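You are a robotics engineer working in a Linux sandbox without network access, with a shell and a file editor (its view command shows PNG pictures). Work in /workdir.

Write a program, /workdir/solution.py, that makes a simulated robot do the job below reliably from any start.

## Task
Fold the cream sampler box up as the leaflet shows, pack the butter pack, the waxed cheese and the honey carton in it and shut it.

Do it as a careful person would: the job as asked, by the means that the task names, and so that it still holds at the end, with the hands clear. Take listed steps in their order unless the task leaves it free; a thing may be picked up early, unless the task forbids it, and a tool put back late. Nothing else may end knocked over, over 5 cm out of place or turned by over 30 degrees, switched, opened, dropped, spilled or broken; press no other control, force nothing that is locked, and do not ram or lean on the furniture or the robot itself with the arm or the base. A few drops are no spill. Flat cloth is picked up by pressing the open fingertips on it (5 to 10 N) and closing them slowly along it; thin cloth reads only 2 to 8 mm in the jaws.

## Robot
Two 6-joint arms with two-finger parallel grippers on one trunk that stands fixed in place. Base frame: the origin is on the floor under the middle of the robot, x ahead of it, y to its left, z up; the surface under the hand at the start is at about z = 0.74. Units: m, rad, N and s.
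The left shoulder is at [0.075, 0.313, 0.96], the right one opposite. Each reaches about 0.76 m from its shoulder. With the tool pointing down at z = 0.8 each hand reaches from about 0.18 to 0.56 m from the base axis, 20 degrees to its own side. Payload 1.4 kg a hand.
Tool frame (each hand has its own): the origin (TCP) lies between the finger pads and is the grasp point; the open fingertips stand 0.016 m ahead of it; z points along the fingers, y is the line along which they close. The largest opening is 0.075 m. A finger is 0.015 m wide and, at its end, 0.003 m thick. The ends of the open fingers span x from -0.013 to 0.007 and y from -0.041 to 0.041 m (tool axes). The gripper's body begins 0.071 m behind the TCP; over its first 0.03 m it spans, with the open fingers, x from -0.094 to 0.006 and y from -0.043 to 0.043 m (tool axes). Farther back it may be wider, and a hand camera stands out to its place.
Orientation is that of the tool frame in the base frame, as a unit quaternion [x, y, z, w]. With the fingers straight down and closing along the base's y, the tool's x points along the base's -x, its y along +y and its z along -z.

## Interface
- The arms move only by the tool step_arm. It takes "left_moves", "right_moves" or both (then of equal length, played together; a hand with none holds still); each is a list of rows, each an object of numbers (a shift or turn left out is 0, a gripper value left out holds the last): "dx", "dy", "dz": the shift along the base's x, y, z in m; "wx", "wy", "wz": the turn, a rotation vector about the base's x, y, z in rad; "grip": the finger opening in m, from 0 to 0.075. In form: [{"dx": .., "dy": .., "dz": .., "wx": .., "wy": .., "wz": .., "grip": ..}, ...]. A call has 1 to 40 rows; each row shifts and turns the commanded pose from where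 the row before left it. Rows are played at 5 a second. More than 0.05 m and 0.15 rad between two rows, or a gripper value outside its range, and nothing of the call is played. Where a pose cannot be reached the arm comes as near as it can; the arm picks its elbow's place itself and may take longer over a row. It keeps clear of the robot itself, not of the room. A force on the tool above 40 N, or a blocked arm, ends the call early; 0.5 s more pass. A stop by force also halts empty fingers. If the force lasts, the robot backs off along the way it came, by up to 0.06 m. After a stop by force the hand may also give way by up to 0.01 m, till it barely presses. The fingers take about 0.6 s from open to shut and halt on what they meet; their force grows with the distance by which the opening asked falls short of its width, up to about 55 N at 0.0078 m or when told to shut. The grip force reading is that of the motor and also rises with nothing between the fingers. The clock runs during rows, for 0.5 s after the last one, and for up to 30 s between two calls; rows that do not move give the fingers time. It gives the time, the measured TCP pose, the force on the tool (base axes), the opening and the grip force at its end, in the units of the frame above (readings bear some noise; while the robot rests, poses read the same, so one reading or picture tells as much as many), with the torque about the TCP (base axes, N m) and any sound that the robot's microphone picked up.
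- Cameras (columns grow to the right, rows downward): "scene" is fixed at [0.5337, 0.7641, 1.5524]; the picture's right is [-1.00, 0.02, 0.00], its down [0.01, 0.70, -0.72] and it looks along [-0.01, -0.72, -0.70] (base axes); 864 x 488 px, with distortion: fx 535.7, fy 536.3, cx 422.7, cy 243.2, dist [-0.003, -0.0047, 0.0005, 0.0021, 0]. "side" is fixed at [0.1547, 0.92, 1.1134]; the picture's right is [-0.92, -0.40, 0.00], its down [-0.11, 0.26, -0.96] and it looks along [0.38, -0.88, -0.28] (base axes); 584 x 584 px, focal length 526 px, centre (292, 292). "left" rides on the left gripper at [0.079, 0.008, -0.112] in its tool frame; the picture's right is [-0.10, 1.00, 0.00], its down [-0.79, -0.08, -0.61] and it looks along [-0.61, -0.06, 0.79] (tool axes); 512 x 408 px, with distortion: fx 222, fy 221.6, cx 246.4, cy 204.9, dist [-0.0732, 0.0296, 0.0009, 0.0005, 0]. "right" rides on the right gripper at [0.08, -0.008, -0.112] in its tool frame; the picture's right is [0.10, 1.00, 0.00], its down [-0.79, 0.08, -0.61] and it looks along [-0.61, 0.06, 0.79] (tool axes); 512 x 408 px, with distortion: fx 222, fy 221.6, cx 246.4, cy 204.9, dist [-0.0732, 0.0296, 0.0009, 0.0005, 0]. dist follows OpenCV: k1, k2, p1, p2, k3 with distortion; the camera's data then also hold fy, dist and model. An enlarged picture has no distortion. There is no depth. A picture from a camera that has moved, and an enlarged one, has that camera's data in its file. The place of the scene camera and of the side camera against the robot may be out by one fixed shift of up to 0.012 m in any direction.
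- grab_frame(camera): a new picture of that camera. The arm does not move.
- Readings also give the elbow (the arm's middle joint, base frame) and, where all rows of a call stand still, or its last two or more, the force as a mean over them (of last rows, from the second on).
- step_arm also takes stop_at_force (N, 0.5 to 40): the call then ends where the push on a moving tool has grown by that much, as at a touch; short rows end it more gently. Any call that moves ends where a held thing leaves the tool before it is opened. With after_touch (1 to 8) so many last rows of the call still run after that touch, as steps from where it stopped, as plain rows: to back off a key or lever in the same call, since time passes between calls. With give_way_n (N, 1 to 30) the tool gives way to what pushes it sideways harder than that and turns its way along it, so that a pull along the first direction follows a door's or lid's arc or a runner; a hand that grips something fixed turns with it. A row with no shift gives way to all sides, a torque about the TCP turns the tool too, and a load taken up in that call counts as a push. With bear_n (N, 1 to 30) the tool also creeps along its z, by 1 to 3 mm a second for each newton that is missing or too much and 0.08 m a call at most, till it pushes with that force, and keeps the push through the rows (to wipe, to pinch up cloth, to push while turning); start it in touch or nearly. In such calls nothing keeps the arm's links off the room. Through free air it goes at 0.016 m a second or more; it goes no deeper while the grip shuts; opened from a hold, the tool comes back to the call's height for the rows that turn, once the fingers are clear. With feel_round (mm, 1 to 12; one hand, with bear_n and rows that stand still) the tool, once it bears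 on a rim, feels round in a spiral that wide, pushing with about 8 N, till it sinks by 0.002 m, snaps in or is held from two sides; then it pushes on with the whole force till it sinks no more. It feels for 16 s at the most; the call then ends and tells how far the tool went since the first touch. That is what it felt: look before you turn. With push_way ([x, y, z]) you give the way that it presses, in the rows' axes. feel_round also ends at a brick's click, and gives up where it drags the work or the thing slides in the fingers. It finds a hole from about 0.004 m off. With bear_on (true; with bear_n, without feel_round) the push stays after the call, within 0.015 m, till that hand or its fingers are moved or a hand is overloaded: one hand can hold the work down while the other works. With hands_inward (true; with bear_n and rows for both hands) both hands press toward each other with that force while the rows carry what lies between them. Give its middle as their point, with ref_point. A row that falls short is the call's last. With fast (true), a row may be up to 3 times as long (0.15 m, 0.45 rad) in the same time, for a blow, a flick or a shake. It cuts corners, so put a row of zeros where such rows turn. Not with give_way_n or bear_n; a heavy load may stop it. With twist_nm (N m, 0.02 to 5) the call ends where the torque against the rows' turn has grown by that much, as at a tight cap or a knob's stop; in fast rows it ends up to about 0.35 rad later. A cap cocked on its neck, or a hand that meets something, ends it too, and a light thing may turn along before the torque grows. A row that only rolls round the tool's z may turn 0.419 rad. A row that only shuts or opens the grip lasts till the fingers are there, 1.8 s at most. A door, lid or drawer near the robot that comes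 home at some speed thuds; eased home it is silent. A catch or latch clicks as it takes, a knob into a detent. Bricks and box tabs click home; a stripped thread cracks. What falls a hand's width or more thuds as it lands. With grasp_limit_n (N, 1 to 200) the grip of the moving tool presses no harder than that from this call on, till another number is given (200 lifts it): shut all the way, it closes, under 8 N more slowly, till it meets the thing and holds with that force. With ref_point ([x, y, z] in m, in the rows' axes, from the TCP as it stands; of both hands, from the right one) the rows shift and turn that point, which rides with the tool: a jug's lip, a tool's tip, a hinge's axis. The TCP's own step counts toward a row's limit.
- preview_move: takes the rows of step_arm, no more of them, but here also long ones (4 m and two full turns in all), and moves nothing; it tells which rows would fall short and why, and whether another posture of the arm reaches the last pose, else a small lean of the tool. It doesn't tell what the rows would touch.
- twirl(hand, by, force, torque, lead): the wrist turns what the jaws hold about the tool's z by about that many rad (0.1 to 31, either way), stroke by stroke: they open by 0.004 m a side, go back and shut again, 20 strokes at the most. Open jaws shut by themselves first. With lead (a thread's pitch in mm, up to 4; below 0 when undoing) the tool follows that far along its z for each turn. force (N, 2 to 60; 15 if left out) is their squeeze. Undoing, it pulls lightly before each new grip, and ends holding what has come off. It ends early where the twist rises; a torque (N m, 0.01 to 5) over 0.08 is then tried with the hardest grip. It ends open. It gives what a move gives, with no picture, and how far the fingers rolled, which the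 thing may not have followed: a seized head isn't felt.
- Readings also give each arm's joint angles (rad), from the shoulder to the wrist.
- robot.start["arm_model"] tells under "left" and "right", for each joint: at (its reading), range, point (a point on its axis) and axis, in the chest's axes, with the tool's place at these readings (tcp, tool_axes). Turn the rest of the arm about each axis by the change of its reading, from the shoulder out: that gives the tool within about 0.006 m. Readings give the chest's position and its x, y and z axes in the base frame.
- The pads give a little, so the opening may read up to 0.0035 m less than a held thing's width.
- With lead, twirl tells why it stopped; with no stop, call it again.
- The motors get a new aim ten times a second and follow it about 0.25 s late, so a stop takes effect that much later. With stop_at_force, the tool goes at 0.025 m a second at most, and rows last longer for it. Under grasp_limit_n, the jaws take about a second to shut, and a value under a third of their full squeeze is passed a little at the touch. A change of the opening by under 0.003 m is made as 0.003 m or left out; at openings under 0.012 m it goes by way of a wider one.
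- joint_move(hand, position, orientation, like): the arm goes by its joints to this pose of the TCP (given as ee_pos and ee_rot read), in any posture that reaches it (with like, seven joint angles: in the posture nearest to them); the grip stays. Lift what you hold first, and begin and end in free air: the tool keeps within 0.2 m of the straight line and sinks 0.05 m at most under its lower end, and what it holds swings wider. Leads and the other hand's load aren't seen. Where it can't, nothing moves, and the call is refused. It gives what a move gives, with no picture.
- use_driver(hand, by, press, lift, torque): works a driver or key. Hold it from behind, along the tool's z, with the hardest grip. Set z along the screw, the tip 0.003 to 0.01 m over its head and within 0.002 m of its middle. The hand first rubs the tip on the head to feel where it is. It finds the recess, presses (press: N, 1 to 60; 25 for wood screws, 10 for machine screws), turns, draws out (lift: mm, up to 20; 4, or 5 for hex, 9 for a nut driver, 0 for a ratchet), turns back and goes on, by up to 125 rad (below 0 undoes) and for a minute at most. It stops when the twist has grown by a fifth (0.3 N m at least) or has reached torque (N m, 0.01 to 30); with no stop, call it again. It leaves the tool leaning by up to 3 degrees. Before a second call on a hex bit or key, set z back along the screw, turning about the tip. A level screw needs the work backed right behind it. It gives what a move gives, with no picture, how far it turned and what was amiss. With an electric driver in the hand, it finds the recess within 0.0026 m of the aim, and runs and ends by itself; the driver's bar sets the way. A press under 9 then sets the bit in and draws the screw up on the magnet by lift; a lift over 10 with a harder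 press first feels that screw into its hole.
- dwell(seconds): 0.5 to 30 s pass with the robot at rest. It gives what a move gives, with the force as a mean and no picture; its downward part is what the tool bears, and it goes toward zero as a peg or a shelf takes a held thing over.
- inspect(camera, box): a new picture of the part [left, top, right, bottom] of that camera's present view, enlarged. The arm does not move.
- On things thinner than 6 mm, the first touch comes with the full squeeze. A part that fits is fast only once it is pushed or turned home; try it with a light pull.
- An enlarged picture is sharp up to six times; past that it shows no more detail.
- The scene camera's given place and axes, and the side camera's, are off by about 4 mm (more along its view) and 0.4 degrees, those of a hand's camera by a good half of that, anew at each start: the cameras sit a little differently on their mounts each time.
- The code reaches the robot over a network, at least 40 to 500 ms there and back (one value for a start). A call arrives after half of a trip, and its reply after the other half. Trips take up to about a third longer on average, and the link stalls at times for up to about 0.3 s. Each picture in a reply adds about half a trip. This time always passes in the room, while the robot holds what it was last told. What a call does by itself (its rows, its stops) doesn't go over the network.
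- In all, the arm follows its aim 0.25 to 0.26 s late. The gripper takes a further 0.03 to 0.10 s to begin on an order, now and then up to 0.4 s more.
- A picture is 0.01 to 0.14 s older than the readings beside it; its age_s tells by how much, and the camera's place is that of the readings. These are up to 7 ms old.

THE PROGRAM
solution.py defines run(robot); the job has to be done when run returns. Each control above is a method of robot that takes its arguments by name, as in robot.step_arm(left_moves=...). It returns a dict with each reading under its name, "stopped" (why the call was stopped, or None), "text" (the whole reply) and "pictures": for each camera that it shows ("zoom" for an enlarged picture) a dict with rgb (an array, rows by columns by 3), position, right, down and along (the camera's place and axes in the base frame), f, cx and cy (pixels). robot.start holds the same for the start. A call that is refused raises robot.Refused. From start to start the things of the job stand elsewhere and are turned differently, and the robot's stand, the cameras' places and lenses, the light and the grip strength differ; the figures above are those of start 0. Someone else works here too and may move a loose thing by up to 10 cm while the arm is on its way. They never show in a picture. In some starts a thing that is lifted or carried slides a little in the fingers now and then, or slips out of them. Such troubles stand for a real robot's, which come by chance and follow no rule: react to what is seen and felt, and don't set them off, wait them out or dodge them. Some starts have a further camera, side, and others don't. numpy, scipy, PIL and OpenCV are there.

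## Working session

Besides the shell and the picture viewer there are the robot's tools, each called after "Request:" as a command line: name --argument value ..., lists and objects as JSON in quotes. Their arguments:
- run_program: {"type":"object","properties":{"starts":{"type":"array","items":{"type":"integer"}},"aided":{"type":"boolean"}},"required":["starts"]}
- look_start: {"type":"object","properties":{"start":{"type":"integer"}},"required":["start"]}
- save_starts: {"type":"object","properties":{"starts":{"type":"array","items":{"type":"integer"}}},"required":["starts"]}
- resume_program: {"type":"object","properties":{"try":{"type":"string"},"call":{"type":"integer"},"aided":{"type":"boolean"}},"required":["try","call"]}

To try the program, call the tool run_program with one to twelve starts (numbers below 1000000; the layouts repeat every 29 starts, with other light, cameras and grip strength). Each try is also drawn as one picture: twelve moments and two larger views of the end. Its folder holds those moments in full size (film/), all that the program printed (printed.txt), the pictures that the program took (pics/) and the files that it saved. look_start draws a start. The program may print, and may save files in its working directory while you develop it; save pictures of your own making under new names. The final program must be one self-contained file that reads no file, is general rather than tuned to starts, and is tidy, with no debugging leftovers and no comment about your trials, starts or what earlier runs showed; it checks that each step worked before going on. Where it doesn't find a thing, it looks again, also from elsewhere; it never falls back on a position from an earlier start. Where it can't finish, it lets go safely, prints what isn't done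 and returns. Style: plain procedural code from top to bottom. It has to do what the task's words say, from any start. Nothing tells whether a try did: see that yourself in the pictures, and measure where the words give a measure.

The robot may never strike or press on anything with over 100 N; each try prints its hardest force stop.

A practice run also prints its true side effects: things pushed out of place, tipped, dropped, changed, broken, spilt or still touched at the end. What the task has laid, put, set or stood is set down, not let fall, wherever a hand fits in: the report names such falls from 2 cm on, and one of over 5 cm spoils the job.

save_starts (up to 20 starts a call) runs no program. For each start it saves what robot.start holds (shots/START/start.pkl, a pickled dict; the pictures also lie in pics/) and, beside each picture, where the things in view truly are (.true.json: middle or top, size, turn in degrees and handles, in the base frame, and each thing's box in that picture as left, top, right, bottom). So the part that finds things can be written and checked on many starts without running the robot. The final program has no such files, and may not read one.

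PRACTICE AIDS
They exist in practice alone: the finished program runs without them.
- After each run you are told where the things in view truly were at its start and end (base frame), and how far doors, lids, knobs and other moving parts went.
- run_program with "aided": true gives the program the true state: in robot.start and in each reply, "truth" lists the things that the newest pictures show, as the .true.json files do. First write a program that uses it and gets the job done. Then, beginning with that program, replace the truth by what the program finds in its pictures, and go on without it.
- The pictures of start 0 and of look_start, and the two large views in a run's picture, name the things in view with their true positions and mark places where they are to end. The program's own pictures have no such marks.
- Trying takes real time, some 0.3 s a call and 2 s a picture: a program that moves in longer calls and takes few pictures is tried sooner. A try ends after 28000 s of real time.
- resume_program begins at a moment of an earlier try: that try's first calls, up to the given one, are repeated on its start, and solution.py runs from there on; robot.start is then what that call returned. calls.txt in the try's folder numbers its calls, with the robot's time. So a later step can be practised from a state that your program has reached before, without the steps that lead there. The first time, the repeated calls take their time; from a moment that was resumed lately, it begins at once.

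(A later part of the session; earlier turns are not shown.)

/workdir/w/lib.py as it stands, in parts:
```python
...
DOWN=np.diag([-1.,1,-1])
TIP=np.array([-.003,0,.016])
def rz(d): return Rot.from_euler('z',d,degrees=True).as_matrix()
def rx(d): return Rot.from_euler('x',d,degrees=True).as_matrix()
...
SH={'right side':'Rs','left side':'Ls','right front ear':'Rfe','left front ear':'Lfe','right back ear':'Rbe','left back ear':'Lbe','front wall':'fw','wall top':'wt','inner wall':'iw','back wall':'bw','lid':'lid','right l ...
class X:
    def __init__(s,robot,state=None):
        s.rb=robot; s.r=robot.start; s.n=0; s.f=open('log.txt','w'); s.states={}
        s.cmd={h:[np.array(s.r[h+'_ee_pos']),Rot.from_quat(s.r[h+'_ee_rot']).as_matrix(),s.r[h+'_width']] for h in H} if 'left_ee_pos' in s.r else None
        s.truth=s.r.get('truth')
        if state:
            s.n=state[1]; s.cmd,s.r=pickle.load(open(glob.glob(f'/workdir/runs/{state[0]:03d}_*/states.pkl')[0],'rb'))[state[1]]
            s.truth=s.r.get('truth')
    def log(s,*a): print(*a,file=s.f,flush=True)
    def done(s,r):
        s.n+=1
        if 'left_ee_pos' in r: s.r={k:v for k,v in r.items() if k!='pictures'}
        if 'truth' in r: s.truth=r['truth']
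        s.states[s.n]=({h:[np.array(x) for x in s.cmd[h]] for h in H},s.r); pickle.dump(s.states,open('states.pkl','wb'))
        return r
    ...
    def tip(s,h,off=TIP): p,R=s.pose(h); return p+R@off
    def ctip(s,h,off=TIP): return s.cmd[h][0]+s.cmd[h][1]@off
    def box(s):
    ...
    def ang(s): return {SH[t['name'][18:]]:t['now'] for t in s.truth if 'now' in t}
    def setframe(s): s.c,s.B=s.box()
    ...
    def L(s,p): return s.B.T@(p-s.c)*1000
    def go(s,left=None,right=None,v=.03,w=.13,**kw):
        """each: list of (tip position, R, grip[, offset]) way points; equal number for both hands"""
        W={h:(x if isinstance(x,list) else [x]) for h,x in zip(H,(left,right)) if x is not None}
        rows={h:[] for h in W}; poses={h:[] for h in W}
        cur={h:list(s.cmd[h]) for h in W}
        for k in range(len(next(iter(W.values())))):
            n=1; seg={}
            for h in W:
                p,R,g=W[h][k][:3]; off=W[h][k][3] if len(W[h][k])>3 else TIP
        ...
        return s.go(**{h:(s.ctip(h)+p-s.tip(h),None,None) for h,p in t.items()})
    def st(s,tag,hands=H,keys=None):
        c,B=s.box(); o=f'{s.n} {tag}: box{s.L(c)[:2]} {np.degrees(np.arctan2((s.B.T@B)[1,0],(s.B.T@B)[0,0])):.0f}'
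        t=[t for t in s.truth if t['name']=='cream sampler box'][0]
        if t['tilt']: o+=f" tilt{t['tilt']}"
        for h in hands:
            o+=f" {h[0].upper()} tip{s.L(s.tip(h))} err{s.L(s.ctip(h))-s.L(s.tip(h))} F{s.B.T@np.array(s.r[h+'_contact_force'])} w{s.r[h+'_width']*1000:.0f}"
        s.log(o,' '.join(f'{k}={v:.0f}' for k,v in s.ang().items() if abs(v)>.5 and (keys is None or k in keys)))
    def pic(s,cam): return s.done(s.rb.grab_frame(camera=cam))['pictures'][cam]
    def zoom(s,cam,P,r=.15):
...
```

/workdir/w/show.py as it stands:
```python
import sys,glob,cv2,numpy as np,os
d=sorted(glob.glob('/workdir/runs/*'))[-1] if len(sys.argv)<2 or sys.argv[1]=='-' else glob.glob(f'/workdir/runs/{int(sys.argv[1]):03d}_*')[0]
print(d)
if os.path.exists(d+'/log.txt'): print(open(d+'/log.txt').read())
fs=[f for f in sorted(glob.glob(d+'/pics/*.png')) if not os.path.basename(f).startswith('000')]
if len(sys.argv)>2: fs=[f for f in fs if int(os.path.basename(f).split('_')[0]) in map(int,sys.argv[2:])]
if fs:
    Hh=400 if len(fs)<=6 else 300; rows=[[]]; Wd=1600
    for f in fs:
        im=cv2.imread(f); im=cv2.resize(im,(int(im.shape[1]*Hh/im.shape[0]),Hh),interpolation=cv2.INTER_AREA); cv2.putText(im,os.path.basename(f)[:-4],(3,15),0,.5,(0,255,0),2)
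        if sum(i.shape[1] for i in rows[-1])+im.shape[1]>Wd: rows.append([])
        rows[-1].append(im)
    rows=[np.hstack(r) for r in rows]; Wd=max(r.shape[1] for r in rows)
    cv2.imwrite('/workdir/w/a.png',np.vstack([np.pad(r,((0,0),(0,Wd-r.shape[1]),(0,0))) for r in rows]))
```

```bash
cd /workdir
python3 - << 'EOF'
s=open('/workdir/w/lib.py').read()
a=s.index("    def go(s,"); b=s.index("    def st(s,")
new='''    def go(s,left=None,right=None,v=.03,w=.13,df=3,**kw):
        """each: list of P(...) way points; equal number for both hands"""
        W={h:(x if isinstance(x,list) else [x]) for h,x in zip(H,(left,right)) if x is not None}
        rows={h:[] for h in W}; poses={h:[] for h in W}
        cur={h:list(s.cmd[h]) for h in W}   # cmd p,R,g, wanted p,R,F,q
        for k in range(max(len(x) for x in W.values())):
            n=1; seg={}
            for h in W:
                wp=W[h][k] if k<len(W[h]) else P()
                p,R,g,F,off=wp
                g0,p0,R0,F0=cur[h][2:6]; R=R0 if R is None else R; g=g0 if g is None else g; F=F0 if F is None else np.array(F,float)
                t0=p0+R0@off; p=t0 if p is None else p
                rv=Rot.from_matrix(R@R0.T).as_rotvec(); seg[h]=(t0,p,R0,rv,g0,g,F0,F,off)
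                n=max(n,int(np.ceil(np.linalg.norm(p-t0)/v)),int(np.ceil(np.linalg.norm(rv)/w)),int(np.ceil(np.linalg.norm(F-F0)/df)))
            for h in W:
                t0,p,R0,rv,g0,g,F0,F,off=seg[h]
                for i in range(1,n+1):
                    R=Rot.from_rotvec(rv*i/n).as_matrix()@R0; pw=t0+(p-t0)*i/n-R@off; f=F0+(F-F0)*i/n
                    q,e=ik(h,pw,R,cur[h][6])
                    if e>.002: s.log('  UNREACH',h,round(e,3),s.L(pw+R@off),q)
                    pc,Rc=pw,R
                    if f.any():
                        _,_,Jm=fk(h,q); pc,Rc,_=fk(h,q+Jm.T@np.r_[f,np.cross(R@off,f)]/KP)
                    d=pc-cur[h][0]; r=Rot.from_matrix(Rc@cur[h][1].T).as_rotvec(); gg=float(g0+(g-g0)*i/n)
                    rows[h].append(dict(dx=float(d[0]),dy=float(d[1]),dz=float(d[2]),wx=float(r[0]),wy=float(r[1]),wz=float(r[2]),grip=min(max(gg,0),.075)))
                    cur[h]=[pc,Rc,gg,pw,R,f,q]; poses[h].append(cur[h])
        N=len(next(iter(rows.values())))
        for a in range(0,N,40):
            r=s.rb.step_arm(**{h+'_moves':rows[h][a:a+40] for h in rows},**kw)
            for h in rows: s.cmd[h]=list(poses[h][min(a+40,N)-1])
            if r['stopped']:
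                s.log('  STOP',r['stopped'])
                for h in rows:
                    p=np.array(r[h+'_ee_pos']); Q=np.array([x[0] for x in poses[h]]); i=np.argmin(np.linalg.norm(Q-p,axis=1))
                    d=np.array([rows[h][i][k] for k in ('dx','dy','dz')]); d/=np.linalg.norm(d)+1e-9
                    c=list(poses[h][i]); sh=d*((p-Q[i])@d); c[0]=c[0]+sh; c[3]=c[3]+sh; s.cmd[h]=c
            for k in r:
                if 'sound' in k or 'short' in k or 'reach' in k or 'hear' in k: s.log('  *',k,r[k])
            s.done(r)
            if r['stopped']: break
        return r
'''
s=s[:a]+new+s[b:]
s=s.replace("def ctip(s,h,off=TIP): return s.cmd[h][0]+s.cmd[h][1]@off","def ctip(s,h,off=TIP): return s.cmd[h][3]+s.cmd[h][4]@off")
s=s.replace("s.r[h+'_width']] for h in H} if","s.r[h+'_width'],np.array(s.r[h+'_ee_pos']),Rot.from_quat(s.r[h+'_ee_rot']).as_matrix(),np.zeros(3),np.array(s.r[h+'_joint angles'])[JJ]] for h in H} if")
s=s.replace("class X:",'''KP=np.array([80,80,80,10,10,10.]); JJ=[0,1,3,4,5,6]
AM=pickle.load(open('/workdir/shots/0/start.pkl','rb'))['arm_model']
ARM={h:dict(p=np.array(AM[h]['point'])[JJ]+[0,0,.96],a=np.array(AM[h]['axis'])[JJ],q=np.array(AM[h]['at'])[JJ],lim=np.array(AM[h]['range'])[JJ],tcp=np.array(AM[h]['tcp'])+[0,0,.96],R=Rot.from_matrix(np.array(AM[h]['tool_axes']).T).as_matrix()) for h in H}
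def fk(h,q):
    m=ARM[h]; R=np.eye(3); t=np.zeros(3); pts=[]; ax=[]
    for p,a,r in zip(m['p'],m['a'],Rot.from_rotvec(m['a']*(q-m['q'])[:,None]).as_matrix()):
        pts.append(R@p+t); ax.append(R@a); t=t+R@(p-r@p); R=R@r
    T=R@m['tcp']+t; ax=np.array(ax)
    return T,R@m['R'],np.vstack([np.cross(ax,T-np.array(pts)).T,ax.T])
def ik(h,p,R,q=None):
    if q is None: q=np.array([np.arctan2(p[1]-(.3 if h=='left' else -.3),p[0]-.06)*(-1 if h=='left' else 1),.4,1.45,1.,1.57,0.])
    lim=ARM[h]['lim']; w=np.array([1,1,1,.2,.2,.2])
    for i in range(60):
        T,Rq,Jm=fk(h,q); e=np.r_[p-T,Rot.from_matrix(R@Rq.T).as_rotvec()]*w
        if np.linalg.norm(e)<1e-5: break
        Jm=Jm*w[:,None]; d=np.linalg.solve(Jm.T@Jm+1e-5*np.eye(6),Jm.T@e); q=np.clip(q+d/max(1,abs(d).max()/.3),lim[:,0],lim[:,1])
    return q,np.linalg.norm(e)
def P(p=None,R=None,g=None,F=None,off=TIP): return (p,R,g,F,off)
class X:''')
open('/workdir/w/lib.py','w').write(s)
EOF
cat > solution.py << 'EOF'
import sys; sys.path.insert(0,'/workdir/w')
from lib import *
def run(robot):
    x=X(robot); x.setframe(); W=x.W; B=x.B
    RL=B@rx(-20)@DOWN; RR=B@rx(45)@DOWN
    x.go(left=P(W(0,20,60),RL,0),right=P(W(0,-170,60),RR,0))
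    x.go(left=[P(W(0,20,3)),P(F=[0,0,-18])],v=.01); x.st('down')
    x.go(right=[P(W(0,-165,10)),P(W(0,-165,0),F=[0,0,-1.5]),P(W(0,-150,0)),P(F=B@[0,10,-1.5])],v=.01); x.st(f'push',['right'])
    for fz in (0,1,2,3,4,5):
        x.go(right=P(F=B@[0,10,fz])); x.st(f'fz{fz}',['right'])
        if x.ang()['Rs']>8: break
    x.pic('right')
    for a in (20,30,45,60,75,90,105):
        x.go(right=P(W(0,-101.5-40*np.cos(np.radians(a)),40*np.sin(np.radians(a))),F=[0,0,0]),v=.005,df=2); x.st(f'a{a}',['right'])
    x.pic('right')
    x.go(right=P(W(0,-160,44)),v=.01); x.st('back')
    x.done(robot.dwell(seconds=5)); x.st('wait')
    x.zoom('side',W(0,-60,20),.15)
EOF
```

```text
(no output)
```

Request:
run_program --starts '[0]' --aided true

```text
start 0: the program ran to its end; ended at 32 s after 21 calls; force stops 0; side effects: sampler is still touched; picture: runs/008_start0/film.png
truly, at the start (base frame, m): cream sampler box middle [0.39, 0.058, 0.741], turned -91.0 degrees; butter pack middle [0.53, 0.231, 0.756], turned 123.0 degrees; cream sampler box inside top [0.392, 0.058, 0.743], turned -91.0 degrees; waxed cheese middle [0.478, 0.353, 0.756], turned -108.0 degrees; honey carton middle [0.494, -0.32, 0.756], turned 81.0 degrees; cream sampler box right front ear middle [0.295, -0.067, 0.741], turned to -0.0 degrees (shut 90.0, open 0.0); cream sampler box right side middle [0.387, -0.069, 0.741], turned to 0.0 degrees (shut 90.0, open 0.0); cream sampler box front wall middle [0.298, 0.06, 0.741], turned to -0.0 degrees (shut 90.0, open 0.0); cream sampler box wall top middle [0.269, 0.061, 0.741], turned to -0.0 degrees (shut 90.0, open 0.0); cream sampler box right back ear middle [0.479, -0.07, 0.741], turned to 0.0 degrees (shut 90.0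, open 0.0); cream sampler box inner wall middle [0.241, 0.061, 0.741], turned to -0.0 degrees (shut 90.0, open 0.0); cream sampler box back wall middle [0.482, 0.056, 0.741], turned to -0.0 degrees (shut 90.0, open 0.0); cream sampler box right lid wing middle [0.57, -0.061, 0.741], turned to 0.0 degrees (shut 90.0, open 0.0); cream sampler box left front ear middle [0.3, 0.187, 0.741], turned to -0.0 degrees (shut 90.0, open 0.0); cream sampler box left side middle [0.393, 0.185, 0.741], turned to 0.0 degrees (shut 90.0, open 0.0); cream sampler box lid middle [0.569, 0.055, 0.741], turned to -0.0 degrees (shut 90.0, open 0.0)
truly, at the end (base frame, m): cream sampler box middle [0.39, 0.059, 0.741], turned -91.0 degrees; butter pack middle [0.53, 0.231, 0.756], turned 123.0 degrees; cream sampler box inside top [0.392, 0.058, 0.743], turned -91.0 degrees; waxed cheese middle [0.478, 0.353, 0.756], turned -108.0 degrees; honey carton middle [0.494, -0.32, 0.756], turned 81.0 degrees; cream sampler box right side middle [0.387, -0.069, 0.741], turned to 0.0 degrees (shut 90.0, open 0.0); cream sampler box left side middle [0.393, 0.186, 0.741], turned to 0.0 degrees (shut 90.0, open 0.0); cream sampler box back wall middle [0.482, 0.057, 0.741], turned to 0.0 degrees (shut 90.0, open 0.0); cream sampler box front wall middle [0.298, 0.06, 0.741], turned to -0.0 degrees (shut 90.0, open 0.0); cream sampler box right front ear middle [0.295, -0.067, 0.742], turned to 0.0 degrees (shut 90.0, open 0.0); cream sampler box right back ear middle [0.479, -0.07, 0.742], turned to 0.0 degrees (shut 90.0, open 0.0); cream sampler box wall top middle [0.269, 0.061, 0.742], turned to -0.0 degrees (shut 90.0, open 0.0); cream sampler box left back ear middle [0.484, 0.184, 0.742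], turned to 0.0 degrees (shut 90.0, open 0.0); cream sampler box left front ear middle [0.3, 0.187, 0.742], turned to 0.0 degrees (shut 90.0, open 0.0); cream sampler box inner wall middle [0.241, 0.062, 0.742], turned to -0.0 degrees (shut 90.0, open 0.0); cream sampler box lid middle [0.569, 0.055, 0.742], turned to -0.0 degrees (shut 90.0, open 0.0)
truly, parts that move: cream sampler box right front ear turns from 90 (shut) to 0 (open) degrees: -0 at the start, -0 to -0 on the way, 0 at the end; cream sampler box right side turns from 90 (shut) to 0 (open) degrees: 0 at the start, 0 to 0 on the way, 0 at the end; cream sampler box front wall turns from 90 (shut) to 0 (open) degrees: -0 at the start, -0 to -0 on the way, -0 at the end; cream sampler box wall top turns from 90 (shut) to 0 (open) degrees: -0 at the start, -0 to -0 on the way, -0 at the end; cream sampler box right back ear turns from 90 (shut) to 0 (open) degrees: 0 at the start, 0 to 0 on the way, 0 at the end; cream sampler box inner wall turns from 90 (shut) to 0 (open) degrees: -0 at the start, -0 to -0 on the way, -0 at the end; cream sampler box back wall turns from 90 (shut) to 0 (open) degrees: -0 at the start, -0 to -0 on the way, 0 at the end; cream sampler box right lid wing turns from 90 (shut) to 0 (open) degrees: 0 at the start, 0 to 0 on the way, 0 at the end
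```

```bash
cd /workdir; python3 w/show.py
```

```text
/workdir/runs/008_start0
2 down: box[0. 0.] -0 L tip[ 1.8 23.7  2.8] err[-1.8 -3.7  0.2] F[-0.8 -0.9 17.4] w0 R tip[   1.  -169.2   61.7] err[-1.  -0.8 -1.7] F[-0.2  1.2  0.9] w0 
3 push: box[-0.  1.] -0 R tip[  -2.7 -124.8   16. ] err[  2.7 -25.2 -16. ] F[-1.6 -1.2  0.9] w0 
4 fz0: box[-0.  1.] -0 R tip[  -1.4 -121.9   19.7] err[  1.4 -28.1 -19.7] F[-0.3 -0.8 -2. ] w0 
5 fz1: box[-0.  1.] -0 R tip[  -1.4 -120.4   21.8] err[  1.4 -29.6 -21.8] F[ 0.4  0.1 -1.4] w0 
6 fz2: box[-0.  1.] -0 R tip[  -0.4 -118.9   24.5] err[  0.4 -31.1 -24.5] F[-0.4 -0.4 -0.1] w0 
7 fz3: box[-0.  1.] -0 R tip[   0.2 -116.9   29.8] err[ -0.2 -33.1 -29.8] F[ 1.   0.5 -1.7] w0 
8 fz4: box[-0.  1.] -0 R tip[   0.2 -115.8   33.2] err[ -0.2 -34.2 -33.2] F[ 0.4 -0.5  0.4] w0 
9 fz5: box[-0.  1.] -0 R tip[  -0.5 -114.3   35.3] err[  0.5 -35.7 -35.3] F[ 1.8 -0.7 -0.6] w0 
11 a20: box[-0.  1.] -0 R tip[  -2.1 -138.7   12.8] err[ 2.1 -0.4  0.9] F[ 2.9  0.9 -1.2] w0 
12 a30: box[-0.  1.] -0 R tip[  -2.5 -136.6   16.8] err[2.5 0.4 3.2] F[-0.5 -0.  -2.7] w0 
13 a45: box[-0.  1.] -0 R tip[  -1.9 -132.    25.7] err[1.9 2.2 2.6] F[ 0.4  0.3 -0.8] w0 
14 a60: box[-0.  1.] -0 R tip[  -2.  -122.8   31.2] err[2.  1.3 3.4] F[-2.6 -0.6  0.7] w0 
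15 a75: box[-0.  1.] -0 R tip[  -3.7 -113.3   35.8] err[3.7 1.5 2.9] F[-1.4 -1.   1.7] w0 
16 a90: box[-0.  1.] -0 R tip[  -3.5 -102.5   38.1] err[3.5 1.  1.9] F[-0.3 -1.7 -1.3] w0 
17 a105: box[-0.  1.] -0 R tip[ -0.9 -90.9  39.6] err[ 0.9 -0.2 -1. ] F[-1.9 -0.2 -0.2] w0 
19 back: box[-0.  1.] -0 L tip[ 1.8 23.8  2.8] err[-1.8 -3.8  0.2] F[ 0.2  0.8 18. ] w0 R tip[   1.3 -158.3   41. ] err[-1.3 -1.7  3. ] F[-0.5 -0.3  0.1] w0 
20 wait: box[-0.  1.] -0 L tip[ 1.8 23.8  2.8] err[-1.8 -3.8  0.2] F[-0.3  0.7 17.8] w0 R tip[   1.3 -158.3   41.1] err[-1.3 -1.7  2.9] F[ 0.5 -0.1 -1.3] w0 
```

```bash
cd /workdir; cat > solution.py << 'EOF'
import sys; sys.path.insert(0,'/workdir/w')
from lib import *
def run(robot):
    x=X(robot); x.setframe(); W=x.W; B=x.B
    RL=B@rx(-20)@DOWN; RR=B@rx(25)@DOWN; g=.04; off=TIP+[0,-g/2,0]
    x.go(left=P(W(0,20,60),RL,0),right=P(W(0,-170,60),RR,g,off=off))
    x.go(left=[P(W(0,20,3)),P(F=[0,0,-18])],v=.01); x.st('down')
    x.go(right=[P(W(0,-165,10),off=off),P(W(0,-165,0),F=[0,0,-3],off=off),P(W(0,-140,0),off=off)],v=.01); x.st(f'touch',['right'])
    t=x.tip('right',off); x.log(x.L(t))
    x.go(right=P(t,F=B@[0,8,-2],off=off)); x.st('push',['right'])
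    for fz in (0,1,2,3,4,5):
        x.go(right=P(F=B@[0,8,fz],off=off)); x.st(f'fz{fz}',['right'])
        if x.ang()['Rs']>8: break
    x.pic('right')
    for a in (20,30,45,60,75,90,105):
        x.go(right=P(W(0,-101.5-40*np.cos(np.radians(a)),40*np.sin(np.radians(a))),F=[0,0,0],off=off),v=.005,df=2); x.st(f'a{a}',['right'])
    x.pic('right')
    x.go(right=[P(W(0,-110,44),off=off),P(W(0,-130,70),off=off)],v=.01); x.st('back')
    x.done(robot.dwell(seconds=5)); x.st('wait')
    x.zoom('side',W(0,-60,20),.15)
EOF
```

```text
(no output)
```

Request:
run_program --starts '[0]' --aided true

```text
start 0: the program ran to its end; ended at 33 s after 22 calls; force stops 0; side effects: sampler is still touched; picture: runs/009_start0/film.png
truly, at the start (base frame, m): cream sampler box middle [0.39, 0.058, 0.741], turned -91.0 degrees; butter pack middle [0.53, 0.231, 0.756], turned 123.0 degrees; cream sampler box inside top [0.392, 0.058, 0.743], turned -91.0 degrees; waxed cheese middle [0.478, 0.353, 0.756], turned -108.0 degrees; honey carton middle [0.494, -0.32, 0.756], turned 81.0 degrees; cream sampler box right front ear middle [0.295, -0.067, 0.741], turned to -0.0 degrees (shut 90.0, open 0.0); cream sampler box right side middle [0.387, -0.069, 0.741], turned to 0.0 degrees (shut 90.0, open 0.0); cream sampler box front wall middle [0.298, 0.06, 0.741], turned to -0.0 degrees (shut 90.0, open 0.0); cream sampler box wall top middle [0.269, 0.061, 0.741], turned to -0.0 degrees (shut 90.0, open 0.0); cream sampler box right back ear middle [0.479, -0.07, 0.741], turned to 0.0 degrees (shut 90.0, open 0.0); cream sampler box inner wall middle [0.241, 0.061, 0.741], turned to -0.0 degrees (shut 90.0, open 0.0); cream sampler box back wall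 middle [0.482, 0.056, 0.741], turned to -0.0 degrees (shut 90.0, open 0.0); cream sampler box right lid wing middle [0.57, -0.061, 0.741], turned to 0.0 degrees (shut 90.0, open 0.0); cream sampler box left front ear middle [0.3, 0.187, 0.741], turned to -0.0 degrees (shut 90.0, open 0.0); cream sampler box left side middle [0.393, 0.185, 0.741], turned to 0.0 degrees (shut 90.0, open 0.0); cream sampler box lid middle [0.569, 0.055, 0.741], turned to -0.0 degrees (shut 90.0, open 0.0)
truly, at the end (base frame, m): cream sampler box middle [0.39, 0.058, 0.741], turned -91.0 degrees; butter pack middle [0.53, 0.231, 0.756], turned 123.0 degrees; cream sampler box inside top [0.392, 0.058, 0.743], turned -91.0 degrees; waxed cheese middle [0.478, 0.353, 0.756], turned -108.0 degrees; honey carton middle [0.494, -0.32, 0.756], turned 81.0 degrees; cream sampler box right side middle [0.387, -0.069, 0.741], turned to 0.0 degrees (shut 90.0, open 0.0); cream sampler box left side middle [0.393, 0.186, 0.741], turned to 0.0 degrees (shut 90.0, open 0.0); cream sampler box back wall middle [0.482, 0.056, 0.741], turned to 0.0 degrees (shut 90.0, open 0.0); cream sampler box front wall middle [0.298, 0.06, 0.741], turned to 0.0 degrees (shut 90.0, open 0.0); cream sampler box right front ear middle [0.295, -0.067, 0.742], turned to 0.0 degrees (shut 90.0, open 0.0); cream sampler box wall top middle [0.269, 0.061, 0.742], turned to -0.0 degrees (shut 90.0, open 0.0); cream sampler box right back ear middle [0.479, -0.07, 0.742], turned to 0.1 degrees (shut 90.0, open 0.0); cream sampler box left back ear middle [0.484, 0.183, 0.742], turned to 0.0 degrees (shut 90.0, open 0.0); cream sampler box left front ear middle [0.3, 0.187, 0.742], turned to 0.0 degrees (shut 90.0, open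 0.0); cream sampler box inner wall middle [0.241, 0.061, 0.742], turned to -0.0 degrees (shut 90.0, open 0.0); cream sampler box lid middle [0.569, 0.055, 0.742], turned to -0.0 degrees (shut 90.0, open 0.0)
truly, parts that move: cream sampler box right front ear turns from 90 (shut) to 0 (open) degrees: -0 at the start, -0 to -0 on the way, 0 at the end; cream sampler box right side turns from 90 (shut) to 0 (open) degrees: 0 at the start, 0 to 0 on the way, 0 at the end; cream sampler box front wall turns from 90 (shut) to 0 (open) degrees: -0 at the start, -0 to -0 on the way, 0 at the end; cream sampler box wall top turns from 90 (shut) to 0 (open) degrees: -0 at the start, -0 to -0 on the way, -0 at the end; cream sampler box right back ear turns from 90 (shut) to 0 (open) degrees: 0 at the start, 0 to 0.1 on the way, 0.1 at the end; cream sampler box inner wall turns from 90 (shut) to 0 (open) degrees: -0 at the start, -0 to -0 on the way, -0 at the end; cream sampler box back wall turns from 90 (shut) to 0 (open) degrees: -0 at the start, -0 to -0 on the way, 0 at the end; cream sampler box right lid wing turns from 90 (shut) to 0 (open) degrees: 0 at the start, 0 to 0 on the way, -0 at the end
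```

```bash
cd /workdir; python3 w/show.py
```

```text
/workdir/runs/009_start0
2 down: box[0. 0.] -0 L tip[ 1.9 23.6  2.9] err[-1.9 -3.6  0.1] F[-0.4 -1.1 16.8] w0 R tip[   0.3 -151.2   70.4] err[-0.3 -0.7 -2. ] F[-1.2  0.9  0.6] w39 
3 touch: box[0. 0.] -0 R tip[   1.2 -136.9    8. ] err[-1.2 15.   0.4] F[-1.5 -4.6  5.4] w39 
[   0.9 -155.4    0.4]
4 push: box[0. 0.] -0 R tip[   6.1 -107.3   22.5] err[ -5.2 -30.  -13.6] F[ 2.5 -0.6 -0.5] w39 
5 fz0: box[0. 0.] -0 R tip[   5.2 -102.3   24.6] err[ -4.3 -35.  -15.8] F[-2.  -0.7 -1.2] w39 
6 fz1: box[0. 0.] -0 R tip[   6.3 -100.5   27.6] err[ -5.4 -36.8 -18.8] F[-1.5 -1.7  0.4] w39 
7 fz2: box[0. 0.] -0 R tip[  8.4 -98.   31.5] err[ -7.5 -39.3 -22.7] F[ 0.5  0.3 -1.9] w39 
8 fz3: box[0. 0.] -0 R tip[  7.  -96.3  33.1] err[ -6.1 -41.  -24.3] F[ 2.6  0.8 -0.8] w39 
9 fz4: box[0. 0.] -0 R tip[  8.1 -95.   36. ] err[ -7.2 -42.2 -27.2] F[ 1.4 -0.8 -0.1] w39 
10 fz5: box[0. 0.] -0 R tip[  9.  -93.7  39. ] err[ -8.1 -43.6 -30.2] F[-2.5 -0.8  0. ] w39 
12 a20: box[0. 0.] -0 R tip[   1.5 -120.8   24.3] err[-1.5 -0.1 -2.2] F[1.  0.2 1.5] w39 
13 a30: box[0. 0.] -0 R tip[  -2.7 -119.4   25.1] err[2.7 1.4 3.3] F[-0.3 -0.5 -1.3] w39 
14 a45: box[0. 0.] -0 R tip[  -2.6 -112.8   33.4] err[2.6 1.2 3.3] F[-0.4 -0.1 -2.4] w39 
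15 a60: box[0. 0.] -0 R tip[  -3.3 -104.2   39.6] err[3.3 0.9 3.5] F[ 0.3 -0.2 -1.1] w39 
16 a75: box[0. 0.] -0 R tip[ -2.6 -94.2  44.6] err[2.6 0.5 2.5] F[-1.2 -1.1 -0.2] w39 
17 a90: box[0. 0.] -0 R tip[ -0.5 -82.9  50.6] err[ 0.5 -0.4 -2.1] F[-2.  -1.8  1. ] w39 
18 a105: box[0. 0.] -0 R tip[ -1.4 -72.6  48.4] err[ 1.4 -0.4 -1.3] F[-2.2 -2.1  0.6] w39 
20 back: box[0. 0.] -0 L tip[ 1.9 23.6  2.9] err[-1.9 -3.6  0.1] F[-0.1  0.8 17.6] w0 R tip[   0.6 -110.9   75.3] err[-0.6 -0.9  3.2] F[ 0.4  0.1 -1.4] w39 
21 wait: box[0. 0.] -0 L tip[ 1.9 23.6  2.9] err[-1.9 -3.6  0.1] F[ 0.1 -0.1 17.6] w0 R tip[   0.6 -111.    75.3] err[-0.6 -0.8  3.2] F[ 0.7 -0.3 -0.1] w39 
```

```bash
cd /workdir; cat > solution.py << 'EOF'
import sys; sys.path.insert(0,'/workdir/w')
from lib import *
def run(robot):
    x=X(robot); x.setframe(); W=x.W; B=x.B
    RL=B@rx(-20)@DOWN
    x.go(left=P(W(0,20,60),RL,0),right=P(W(0,-170,60)))
    x.go(left=[P(W(0,20,3)),P(F=[0,0,-20])],v=.01)
    for name,RR,g,o in [('s3',rx(3),.03,[0,-.015,0]),('s12',rx(12),.03,[0,-.015,0]),('s25',rx(25),.03,[0,-.015,0]),('s45',rx(45),.03,[0,-.015,0]),('c50',rx(50),0,[0,0,0]),
        ('edge0',rz(90),0,[0.009,0,0]),('edge20',rx(20)@rz(90),0,[0.009,0,0]),('edge-60',rx(55)@rz(-90),0,[-0.003,0,0])]:
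        RR=B@RR@DOWN; off=TIP+o
        if ik('right',W(0,-165,10)-RR@off,RR)[1]>.002: x.log(name,'unreach'); continue
        x.go(right=[P(W(0,-170,40),F=[0,0,0],off=off),P(W(0,-170,30),RR,g,off=off),P(W(0,-168,8),off=off)],v=.02)
        x.go(right=[P(W(0,-168,0),F=[0,0,-4],off=off),P(W(0,-142,0),off=off)],v=.005)
        t=x.tip('right',off); o=f'{name} at {x.L(t)}:'
        for fy,fz in ((4,-5),(8,-5),(8,-3),(8,-2),(8,-1),(8,0),(8,1),(8,2),(8,3),(8,4),(8,5)):
            x.go(right=[P(t,F=B@[0,fy,fz],off=off),P(),P()],df=1,v=.005); d=x.L(x.tip('right',off))-x.L(t)
            F=B.T@np.array(x.r['right_mean force'])
            o+=f' [{fz}: {d[1]:.1f},{d[2]:.1f} F{-F[1]:.1f},{-F[2]:.1f} a{x.ang()["Rs"]:.0f}]'
            if fy==4: x.done(robot.inspect(camera='right',box=[196,140,281,208]))
            if d[1]>10 or x.ang()['Rs']>5: break
        x.log(o)
        if x.ang()['Rs']>5:
            x.go(right=[P(t+B@[0,-.01,0],F=[0,0,0],off=off),P(W(0,-175,30),off=off)]); x.st('rest',[])
            x.go(right=[P(W(0,-140,30),off=off),P(W(0,-140,0),F=[0,0,-4],off=off),P(W(0,-140,30),F=[0,0,0],off=off)]); x.st('flat',[])
EOF
```

```text
(no output)
```

Request:
run_program --starts '[0]' --aided true

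```text
start 0: the program crashed; ended at 13 s after 5 calls; force stops 0; side effects: sampler is still touched; sampler right side is still touched; picture: runs/010_start0/film.png
truly, at the start (base frame, m): cream sampler box middle [0.39, 0.058, 0.741], turned -91.0 degrees; butter pack middle [0.53, 0.231, 0.756], turned 123.0 degrees; cream sampler box inside top [0.392, 0.058, 0.743], turned -91.0 degrees; waxed cheese middle [0.478, 0.353, 0.756], turned -108.0 degrees; honey carton middle [0.494, -0.32, 0.756], turned 81.0 degrees; cream sampler box right front ear middle [0.295, -0.067, 0.741], turned to -0.0 degrees (shut 90.0, open 0.0); cream sampler box right side middle [0.387, -0.069, 0.741], turned to 0.0 degrees (shut 90.0, open 0.0); cream sampler box front wall middle [0.298, 0.06, 0.741], turned to -0.0 degrees (shut 90.0, open 0.0); cream sampler box wall top middle [0.269, 0.061, 0.741], turned to -0.0 degrees (shut 90.0, open 0.0); cream sampler box right back ear middle [0.479, -0.07, 0.741], turned to 0.0 degrees (shut 90.0, open 0.0); cream sampler box inner wall middle [0.241, 0.061, 0.741], turned to -0.0 degrees (shut 90.0, open 0.0); cream sampler box back wall middle [0.482, 0.056, 0.741], turned to -0.0 degrees (shut 90.0, open 0.0); cream sampler box right lid wing middle [0.57, -0.061, 0.741], turned to 0.0 degrees (shut 90.0, open 0.0); cream sampler box left front ear middle [0.3, 0.187, 0.741], turned to -0.0 degrees (shut 90.0, open 0.0); cream sampler box left side middle [0.393, 0.185, 0.741], turned to 0.0 degrees (shut 90.0, open 0.0); cream sampler box lid middle [0.569, 0.055, 0.741], turned to -0.0 degrees (shut 90.0, open 0.0)
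truly, at the end (base frame, m): cream sampler box middle [0.39, 0.058, 0.741], turned -91.0 degrees; butter pack middle [0.53, 0.231, 0.756], turned 123.0 degrees; cream sampler box inside top [0.392, 0.058, 0.743], turned -91.0 degrees; waxed cheese middle [0.478, 0.353, 0.756], turned -108.0 degrees; honey carton middle [0.494, -0.32, 0.756], turned 81.0 degrees; cream sampler box right side middle [0.387, -0.069, 0.741], turned to 0.0 degrees (shut 90.0, open 0.0); cream sampler box right front ear middle [0.295, -0.067, 0.742], turned to 0.1 degrees (shut 90.0, open 0.0); cream sampler box left side middle [0.393, 0.186, 0.741], turned to 0.0 degrees (shut 90.0, open 0.0); cream sampler box right back ear middle [0.479, -0.07, 0.742], turned to 0.1 degrees (shut 90.0, open 0.0); cream sampler box back wall middle [0.482, 0.056, 0.741], turned to 0.0 degrees (shut 90.0, open 0.0); cream sampler box front wall middle [0.298, 0.06, 0.741], turned to 0.0 degrees (shut 90.0, open 0.0); cream sampler box wall top middle [0.269, 0.061, 0.742], turned to -0.0 degrees (shut 90.0, open 0.0); cream sampler box left back ear middle [0.484, 0.183, 0.742], turned to 0.0 degrees (shut 90.0, open 0.0); cream sampler box left front ear middle [0.3, 0.187, 0.742], turned to 0.0 degrees (shut 90.0, open 0.0); cream sampler box inner wall middle [0.241, 0.061, 0.742], turned to -0.0 degrees (shut 90.0, open 0.0); cream sampler box lid middle [0.569, 0.055, 0.742], turned to -0.0 degrees (shut 90.0, open 0.0)
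truly, parts that move: cream sampler box right front ear turns from 90 (shut) to 0 (open) degrees: -0 at the start, -0 to 0.1 on the way, 0.1 at the end; cream sampler box right side turns from 90 (shut) to 0 (open) degrees: 0 at the start, 0 to 0 on the way, 0 at the end; cream sampler box front wall turns from 90 (shut) to 0 (open) degrees: -0 at the start, -0 to -0 on the way, 0 at the end; cream sampler box wall top turns from 90 (shut) to 0 (open) degrees: -0 at the start, -0 to -0 on the way, -0 at the end; cream sampler box right back ear turns from 90 (shut) to 0 (open) degrees: 0 at the start, 0 to 0.1 on the way, 0.1 at the end; cream sampler box inner wall turns from 90 (shut) to 0 (open) degrees: -0 at the start, -0 to -0 on the way, -0 at the end; cream sampler box back wall turns from 90 (shut) to 0 (open) degrees: -0 at the start, -0 to -0 on the way, 0 at the end; cream sampler box right lid wing turns from 90 (shut) to 0 (open) degrees: 0 at the start, 0 to 0 on the way, 0 at the end
Traceback (most recent call last):
  File "solution.py", line 17, in run
    F=B.T@np.array(x.r['right_mean force'])
                   ~~~^^^^^^^^^^^^^^^^^^^^
KeyError: 'right_mean force'
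```

```bash
cd /workdir; python3 w/show.py
```

```text
/workdir/runs/010_start0
```

View /workdir/w/a.png

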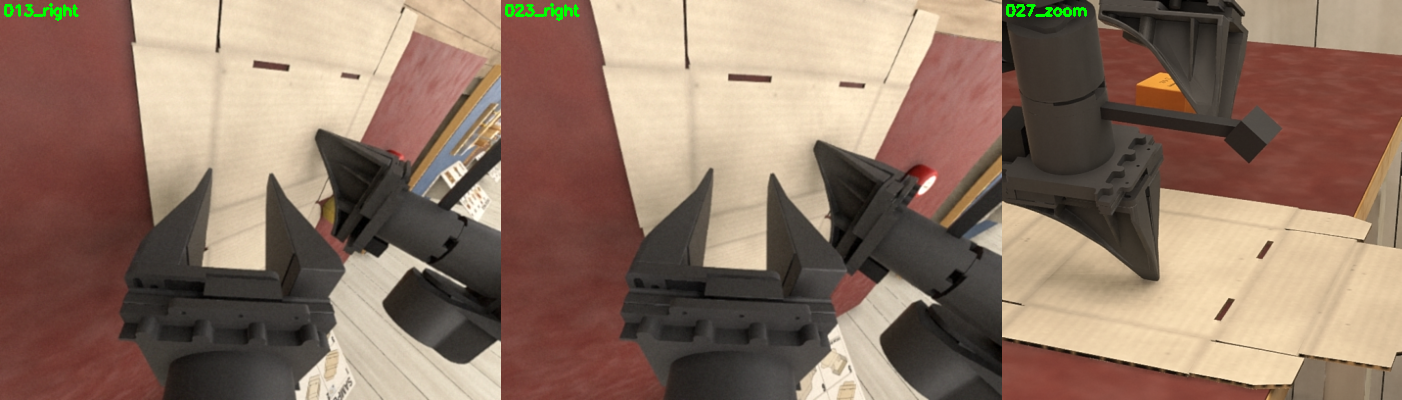

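```bash
cd /workdir; python3 - << 'EOF'
s=open('/workdir/w/lib.py').read()
s=s.replace("gg=float(g0+(g-g0)*i/n)\n","gg=float(g0+(g-g0)*i/n)\n                    if np.linalg.norm(d)<5e-5 and np.linalg.norm(r)<3e-4: pc,Rc=cur[h][:2]; d=r=np.zeros(3)\n")
open('/workdir/w/lib.py','w').write(s)
EOF
sed -i "s/x.r\['right_mean force'\]/x.r.get('right_mean force',x.r['right_contact_force'])/" solution.py; sed -i "s/^if fs:/if os.path.exists('\/workdir\/w\/a.png'): os.remove('\/workdir\/w\/a.png')\nif fs:/" w/show.py
```

```text
(no output)
```

Request:
run_program --starts '[0]' --aided true

```text
start 0: the program ran to its end; ended at 89 s after 51 calls; force stops 1, the hardest at 43 N; side effects: sampler is still touched; picture: runs/011_start0/film.png
truly, at the start (base frame, m): cream sampler box middle [0.39, 0.058, 0.741], turned -91.0 degrees; butter pack middle [0.53, 0.231, 0.756], turned 123.0 degrees; cream sampler box inside top [0.392, 0.058, 0.743], turned -91.0 degrees; waxed cheese middle [0.478, 0.353, 0.756], turned -108.0 degrees; honey carton middle [0.494, -0.32, 0.756], turned 81.0 degrees; cream sampler box right front ear middle [0.295, -0.067, 0.741], turned to -0.0 degrees (shut 90.0, open 0.0); cream sampler box right side middle [0.387, -0.069, 0.741], turned to 0.0 degrees (shut 90.0, open 0.0); cream sampler box front wall middle [0.298, 0.06, 0.741], turned to -0.0 degrees (shut 90.0, open 0.0); cream sampler box wall top middle [0.269, 0.061, 0.741], turned to -0.0 degrees (shut 90.0, open 0.0); cream sampler box right back ear middle [0.479, -0.07, 0.741], turned to 0.0 degrees (shut 90.0, open 0.0); cream sampler box inner wall middle [0.241, 0.061, 0.741], turned to -0.0 degrees (shut 90.0, open 0.0); cream sampler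 box back wall middle [0.482, 0.056, 0.741], turned to -0.0 degrees (shut 90.0, open 0.0); cream sampler box right lid wing middle [0.57, -0.061, 0.741], turned to 0.0 degrees (shut 90.0, open 0.0); cream sampler box left front ear middle [0.3, 0.187, 0.741], turned to -0.0 degrees (shut 90.0, open 0.0); cream sampler box left side middle [0.393, 0.185, 0.741], turned to 0.0 degrees (shut 90.0, open 0.0); cream sampler box lid middle [0.569, 0.055, 0.741], turned to -0.0 degrees (shut 90.0, open 0.0)
truly, at the end (base frame, m): cream sampler box middle [0.39, 0.058, 0.741], turned -91.0 degrees; butter pack middle [0.53, 0.231, 0.756], turned 123.0 degrees; cream sampler box inside top [0.392, 0.058, 0.743], turned -91.0 degrees; waxed cheese middle [0.478, 0.353, 0.756], turned -108.0 degrees; honey carton middle [0.494, -0.32, 0.756], turned 81.0 degrees; cream sampler box right side middle [0.388, -0.069, 0.742], turned to 0.8 degrees (shut 90.0, open 0.0); cream sampler box left side middle [0.392, 0.185, 0.742], turned to 0.1 degrees (shut 90.0, open 0.0); cream sampler box right back ear middle [0.479, -0.07, 0.742], turned to 0.1 degrees (shut 90.0, open 0.0); cream sampler box back wall middle [0.482, 0.057, 0.742], turned to 0.0 degrees (shut 90.0, open 0.0); cream sampler box front wall middle [0.298, 0.06, 0.742], turned to 0.0 degrees (shut 90.0, open 0.0); cream sampler box wall top middle [0.269, 0.061, 0.742], turned to -0.0 degrees (shut 90.0, open 0.0); cream sampler box right front ear middle [0.295, -0.067, 0.742], turned to 0.1 degrees (shut 90.0, open 0.0); cream sampler box left back ear middle [0.484, 0.184, 0.742], turned to 0.1 degrees (shut 90.0, open 0.0); cream sampler box left front ear middle [0.3, 0.187, 0.742], turned to -0.0 degrees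 (shut 90.0, open 0.0); cream sampler box inner wall middle [0.24, 0.061, 0.741], turned to -0.0 degrees (shut 90.0, open 0.0); cream sampler box right lid wing middle [0.57, -0.061, 0.742], turned to -0.0 degrees (shut 90.0, open 0.0)
truly, parts that move: cream sampler box right front ear turns from 90 (shut) to 0 (open) degrees: -0 at the start, -0 to 0.1 on the way, 0.1 at the end; cream sampler box right side turns from 90 (shut) to 0 (open) degrees: 0 at the start, 0 to 4.5 on the way, 0.8 at the end; cream sampler box front wall turns from 90 (shut) to 0 (open) degrees: -0 at the start, -0 to -0 on the way, 0 at the end; cream sampler box wall top turns from 90 (shut) to 0 (open) degrees: -0 at the start, -0 to -0 on the way, -0 at the end; cream sampler box right back ear turns from 90 (shut) to 0 (open) degrees: 0 at the start, 0 to 0.1 on the way, 0.1 at the end; cream sampler box inner wall turns from 90 (shut) to 0 (open) degrees: -0 at the start, -0 to -0 on the way, -0 at the end; cream sampler box back wall turns from 90 (shut) to 0 (open) degrees: -0 at the start, -0 to 0.1 on the way, 0 at the end; cream sampler box right lid wing turns from 90 (shut) to 0 (open) degrees: 0 at the start, 0 to 0 on the way, -0 at the end
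```

```bash
cd /workdir; python3 w/show.py
```

```text
/workdir/runs/011_start0
s3 at [  -2.7 -158.8    3.1]: [-5: 13.0,-2.3 F0.1,-2.4 a0]
s12 at [  -2.  -164.6   -0.2]: [-5: 11.8,0.7 F1.7,-4.5 a0]
s25 at [  -3.  -164.6    0.1]: [-5: 8.0,0.6 F1.6,-4.7 a0] [-5: 18.2,1.3 F2.7,-1.0 a0]
s45 at [   0.1 -160.9    0.1]: [-5: 1.5,0.2 F2.0,-5.5 a0] [-5: 13.0,0.7 F0.4,-1.1 a0]
c50 at [   3.  -158.7   -1. ]: [-5: 1.5,0.1 F1.6,-4.2 a0] [-5: 10.0,0.7 F1.1,-1.6 a0] [-3: 10.4,1.4 F2.1,-0.7 a0]
edge0 at [  -4.  -161.8    1.7]: [-5: 3.8,-0.7 F2.5,-5.2 a0] [-5: 4.8,-0.4 F6.6,-3.9 a0] [-3: 4.8,-0.2 F6.8,-3.0 a0] [-2: 4.8,-0.0 F5.6,-1.5 a0] [-1: 4.8,-0.0 F8.9,-0.9 a0] [0: 4.8,0.2 F7.1,0.3 a0] [1: 4.8,0.6 F6.1,0.1 a0] [2: 4.8,0.8 F7.0,0.5 a0] [3: 5.4,2.3 F5.2,2.5 a1] [4: 5.7,4.4 F6.4,1.6 a3] [5: 6.0,6.1 F5.6,0.8 a4]
edge20 at [  -5.1 -167.8    0.3]: [-5: 12.6,1.8 F1.4,-1.7 a1]
  STOP stopped in row 8 (right hand): the force on the tool passed its limit at 43 N (the readings are from after the stop); the commanded pose is now the measured one
edge-60 at [  13.  -164.3   36.5]: [-5: -0.5,-1.8 F1.3,-11.9 a1] [-5: 3.8,-1.1 F3.2,-10.9 a1] [-3: 5.3,1.0 F3.6,-8.5 a1] [-2: 10.3,1.5 F0.9,-3.0 a1]
```

View /workdir/w/a.png

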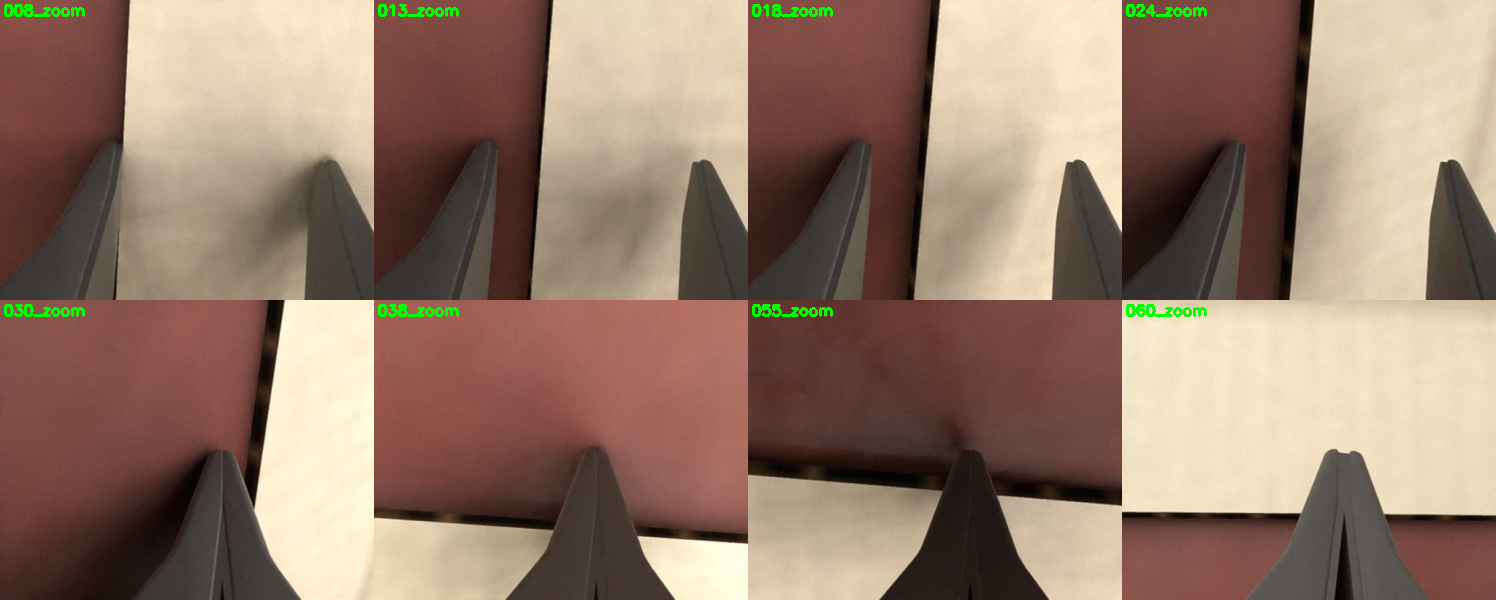

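```bash
cd /workdir
cat > solution.py << 'EOF'
import sys; sys.path.insert(0,'/workdir/w')
from lib import *
def run(robot):
    x=X(robot); x.setframe(); W=x.W; B=x.B
    RL=B@rx(-20)@DOWN
    x.go(left=P(W(0,20,60),RL,0),right=P(W(0,-170,60)))
    x.go(left=[P(W(0,20,3)),P(F=[0,0,-20])],v=.01)
    for name,RR,g,o in [('s12',rx(12),.04,[0,-.02,0]),('s25',rx(25),.04,[0,-.02,0]),('s40',rx(40),.04,[0,-.02,0]),('c30',rx(30),0,[0,0,0]),('c50',rx(50),0,[0,0,0]),
        ('edge20',rx(20)@rz(90),0,[0.0,0,0])]:
        RR=B@RR@DOWN; off=TIP+o
        x.go(right=[P(W(0,-170,40),F=[0,0,0],off=off),P(W(0,-170,30),RR,g,off=off),P(W(0,-165,8),off=off)],v=.02)
        x.go(right=[P(W(0,-165,0),F=[0,0,-4],off=off),P(W(0,-152,0),F=B@[0,6,-4],off=off)],v=.005)
        t=x.tip('right',off); o=f'{name} at {x.L(t)}'
        x.go(right=P(t,F=B@[0,8,-4],off=off),v=.005,df=1)
        t=x.tip('right',off); o+=f' {x.L(t)}:'
        x.done(robot.inspect(camera='right',box=[196,140,281,208]))
        for fy,fz,z in ((8,-1,0),(8,1,0),(8,2,3),(8,2,7),(8,2,11),(8,2,15)):
            x.go(right=[P(t+[0,0,z/1000],F=B@[0,fy,fz],off=off),P(),P()],df=1,v=.002); d=x.L(x.tip('right',off))-x.L(t)
            F=B.T@np.array(x.r.get('right_mean force',x.r['right_contact_force']))
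            o+=f' [{d[1]:.1f},{d[2]:.1f} F{-F[1]:.1f},{-F[2]:.1f} a{x.ang()["Rs"]:.0f}]'
            if d[1]>12: break
        x.log(o)
        if x.ang()['Rs']>3:
            x.go(right=[P(t+B@[0,-.01,0.01],F=[0,0,0],off=off),P(W(0,-175,30),off=off)]); x.st('rest',[])
            x.go(right=[P(W(0,-140,30),off=off),P(W(0,-140,0),F=[0,0,-4],off=off),P(W(0,-140,30),F=[0,0,0],off=off)]); x.st('flat',[])
EOF
```

```text
(no output)
```

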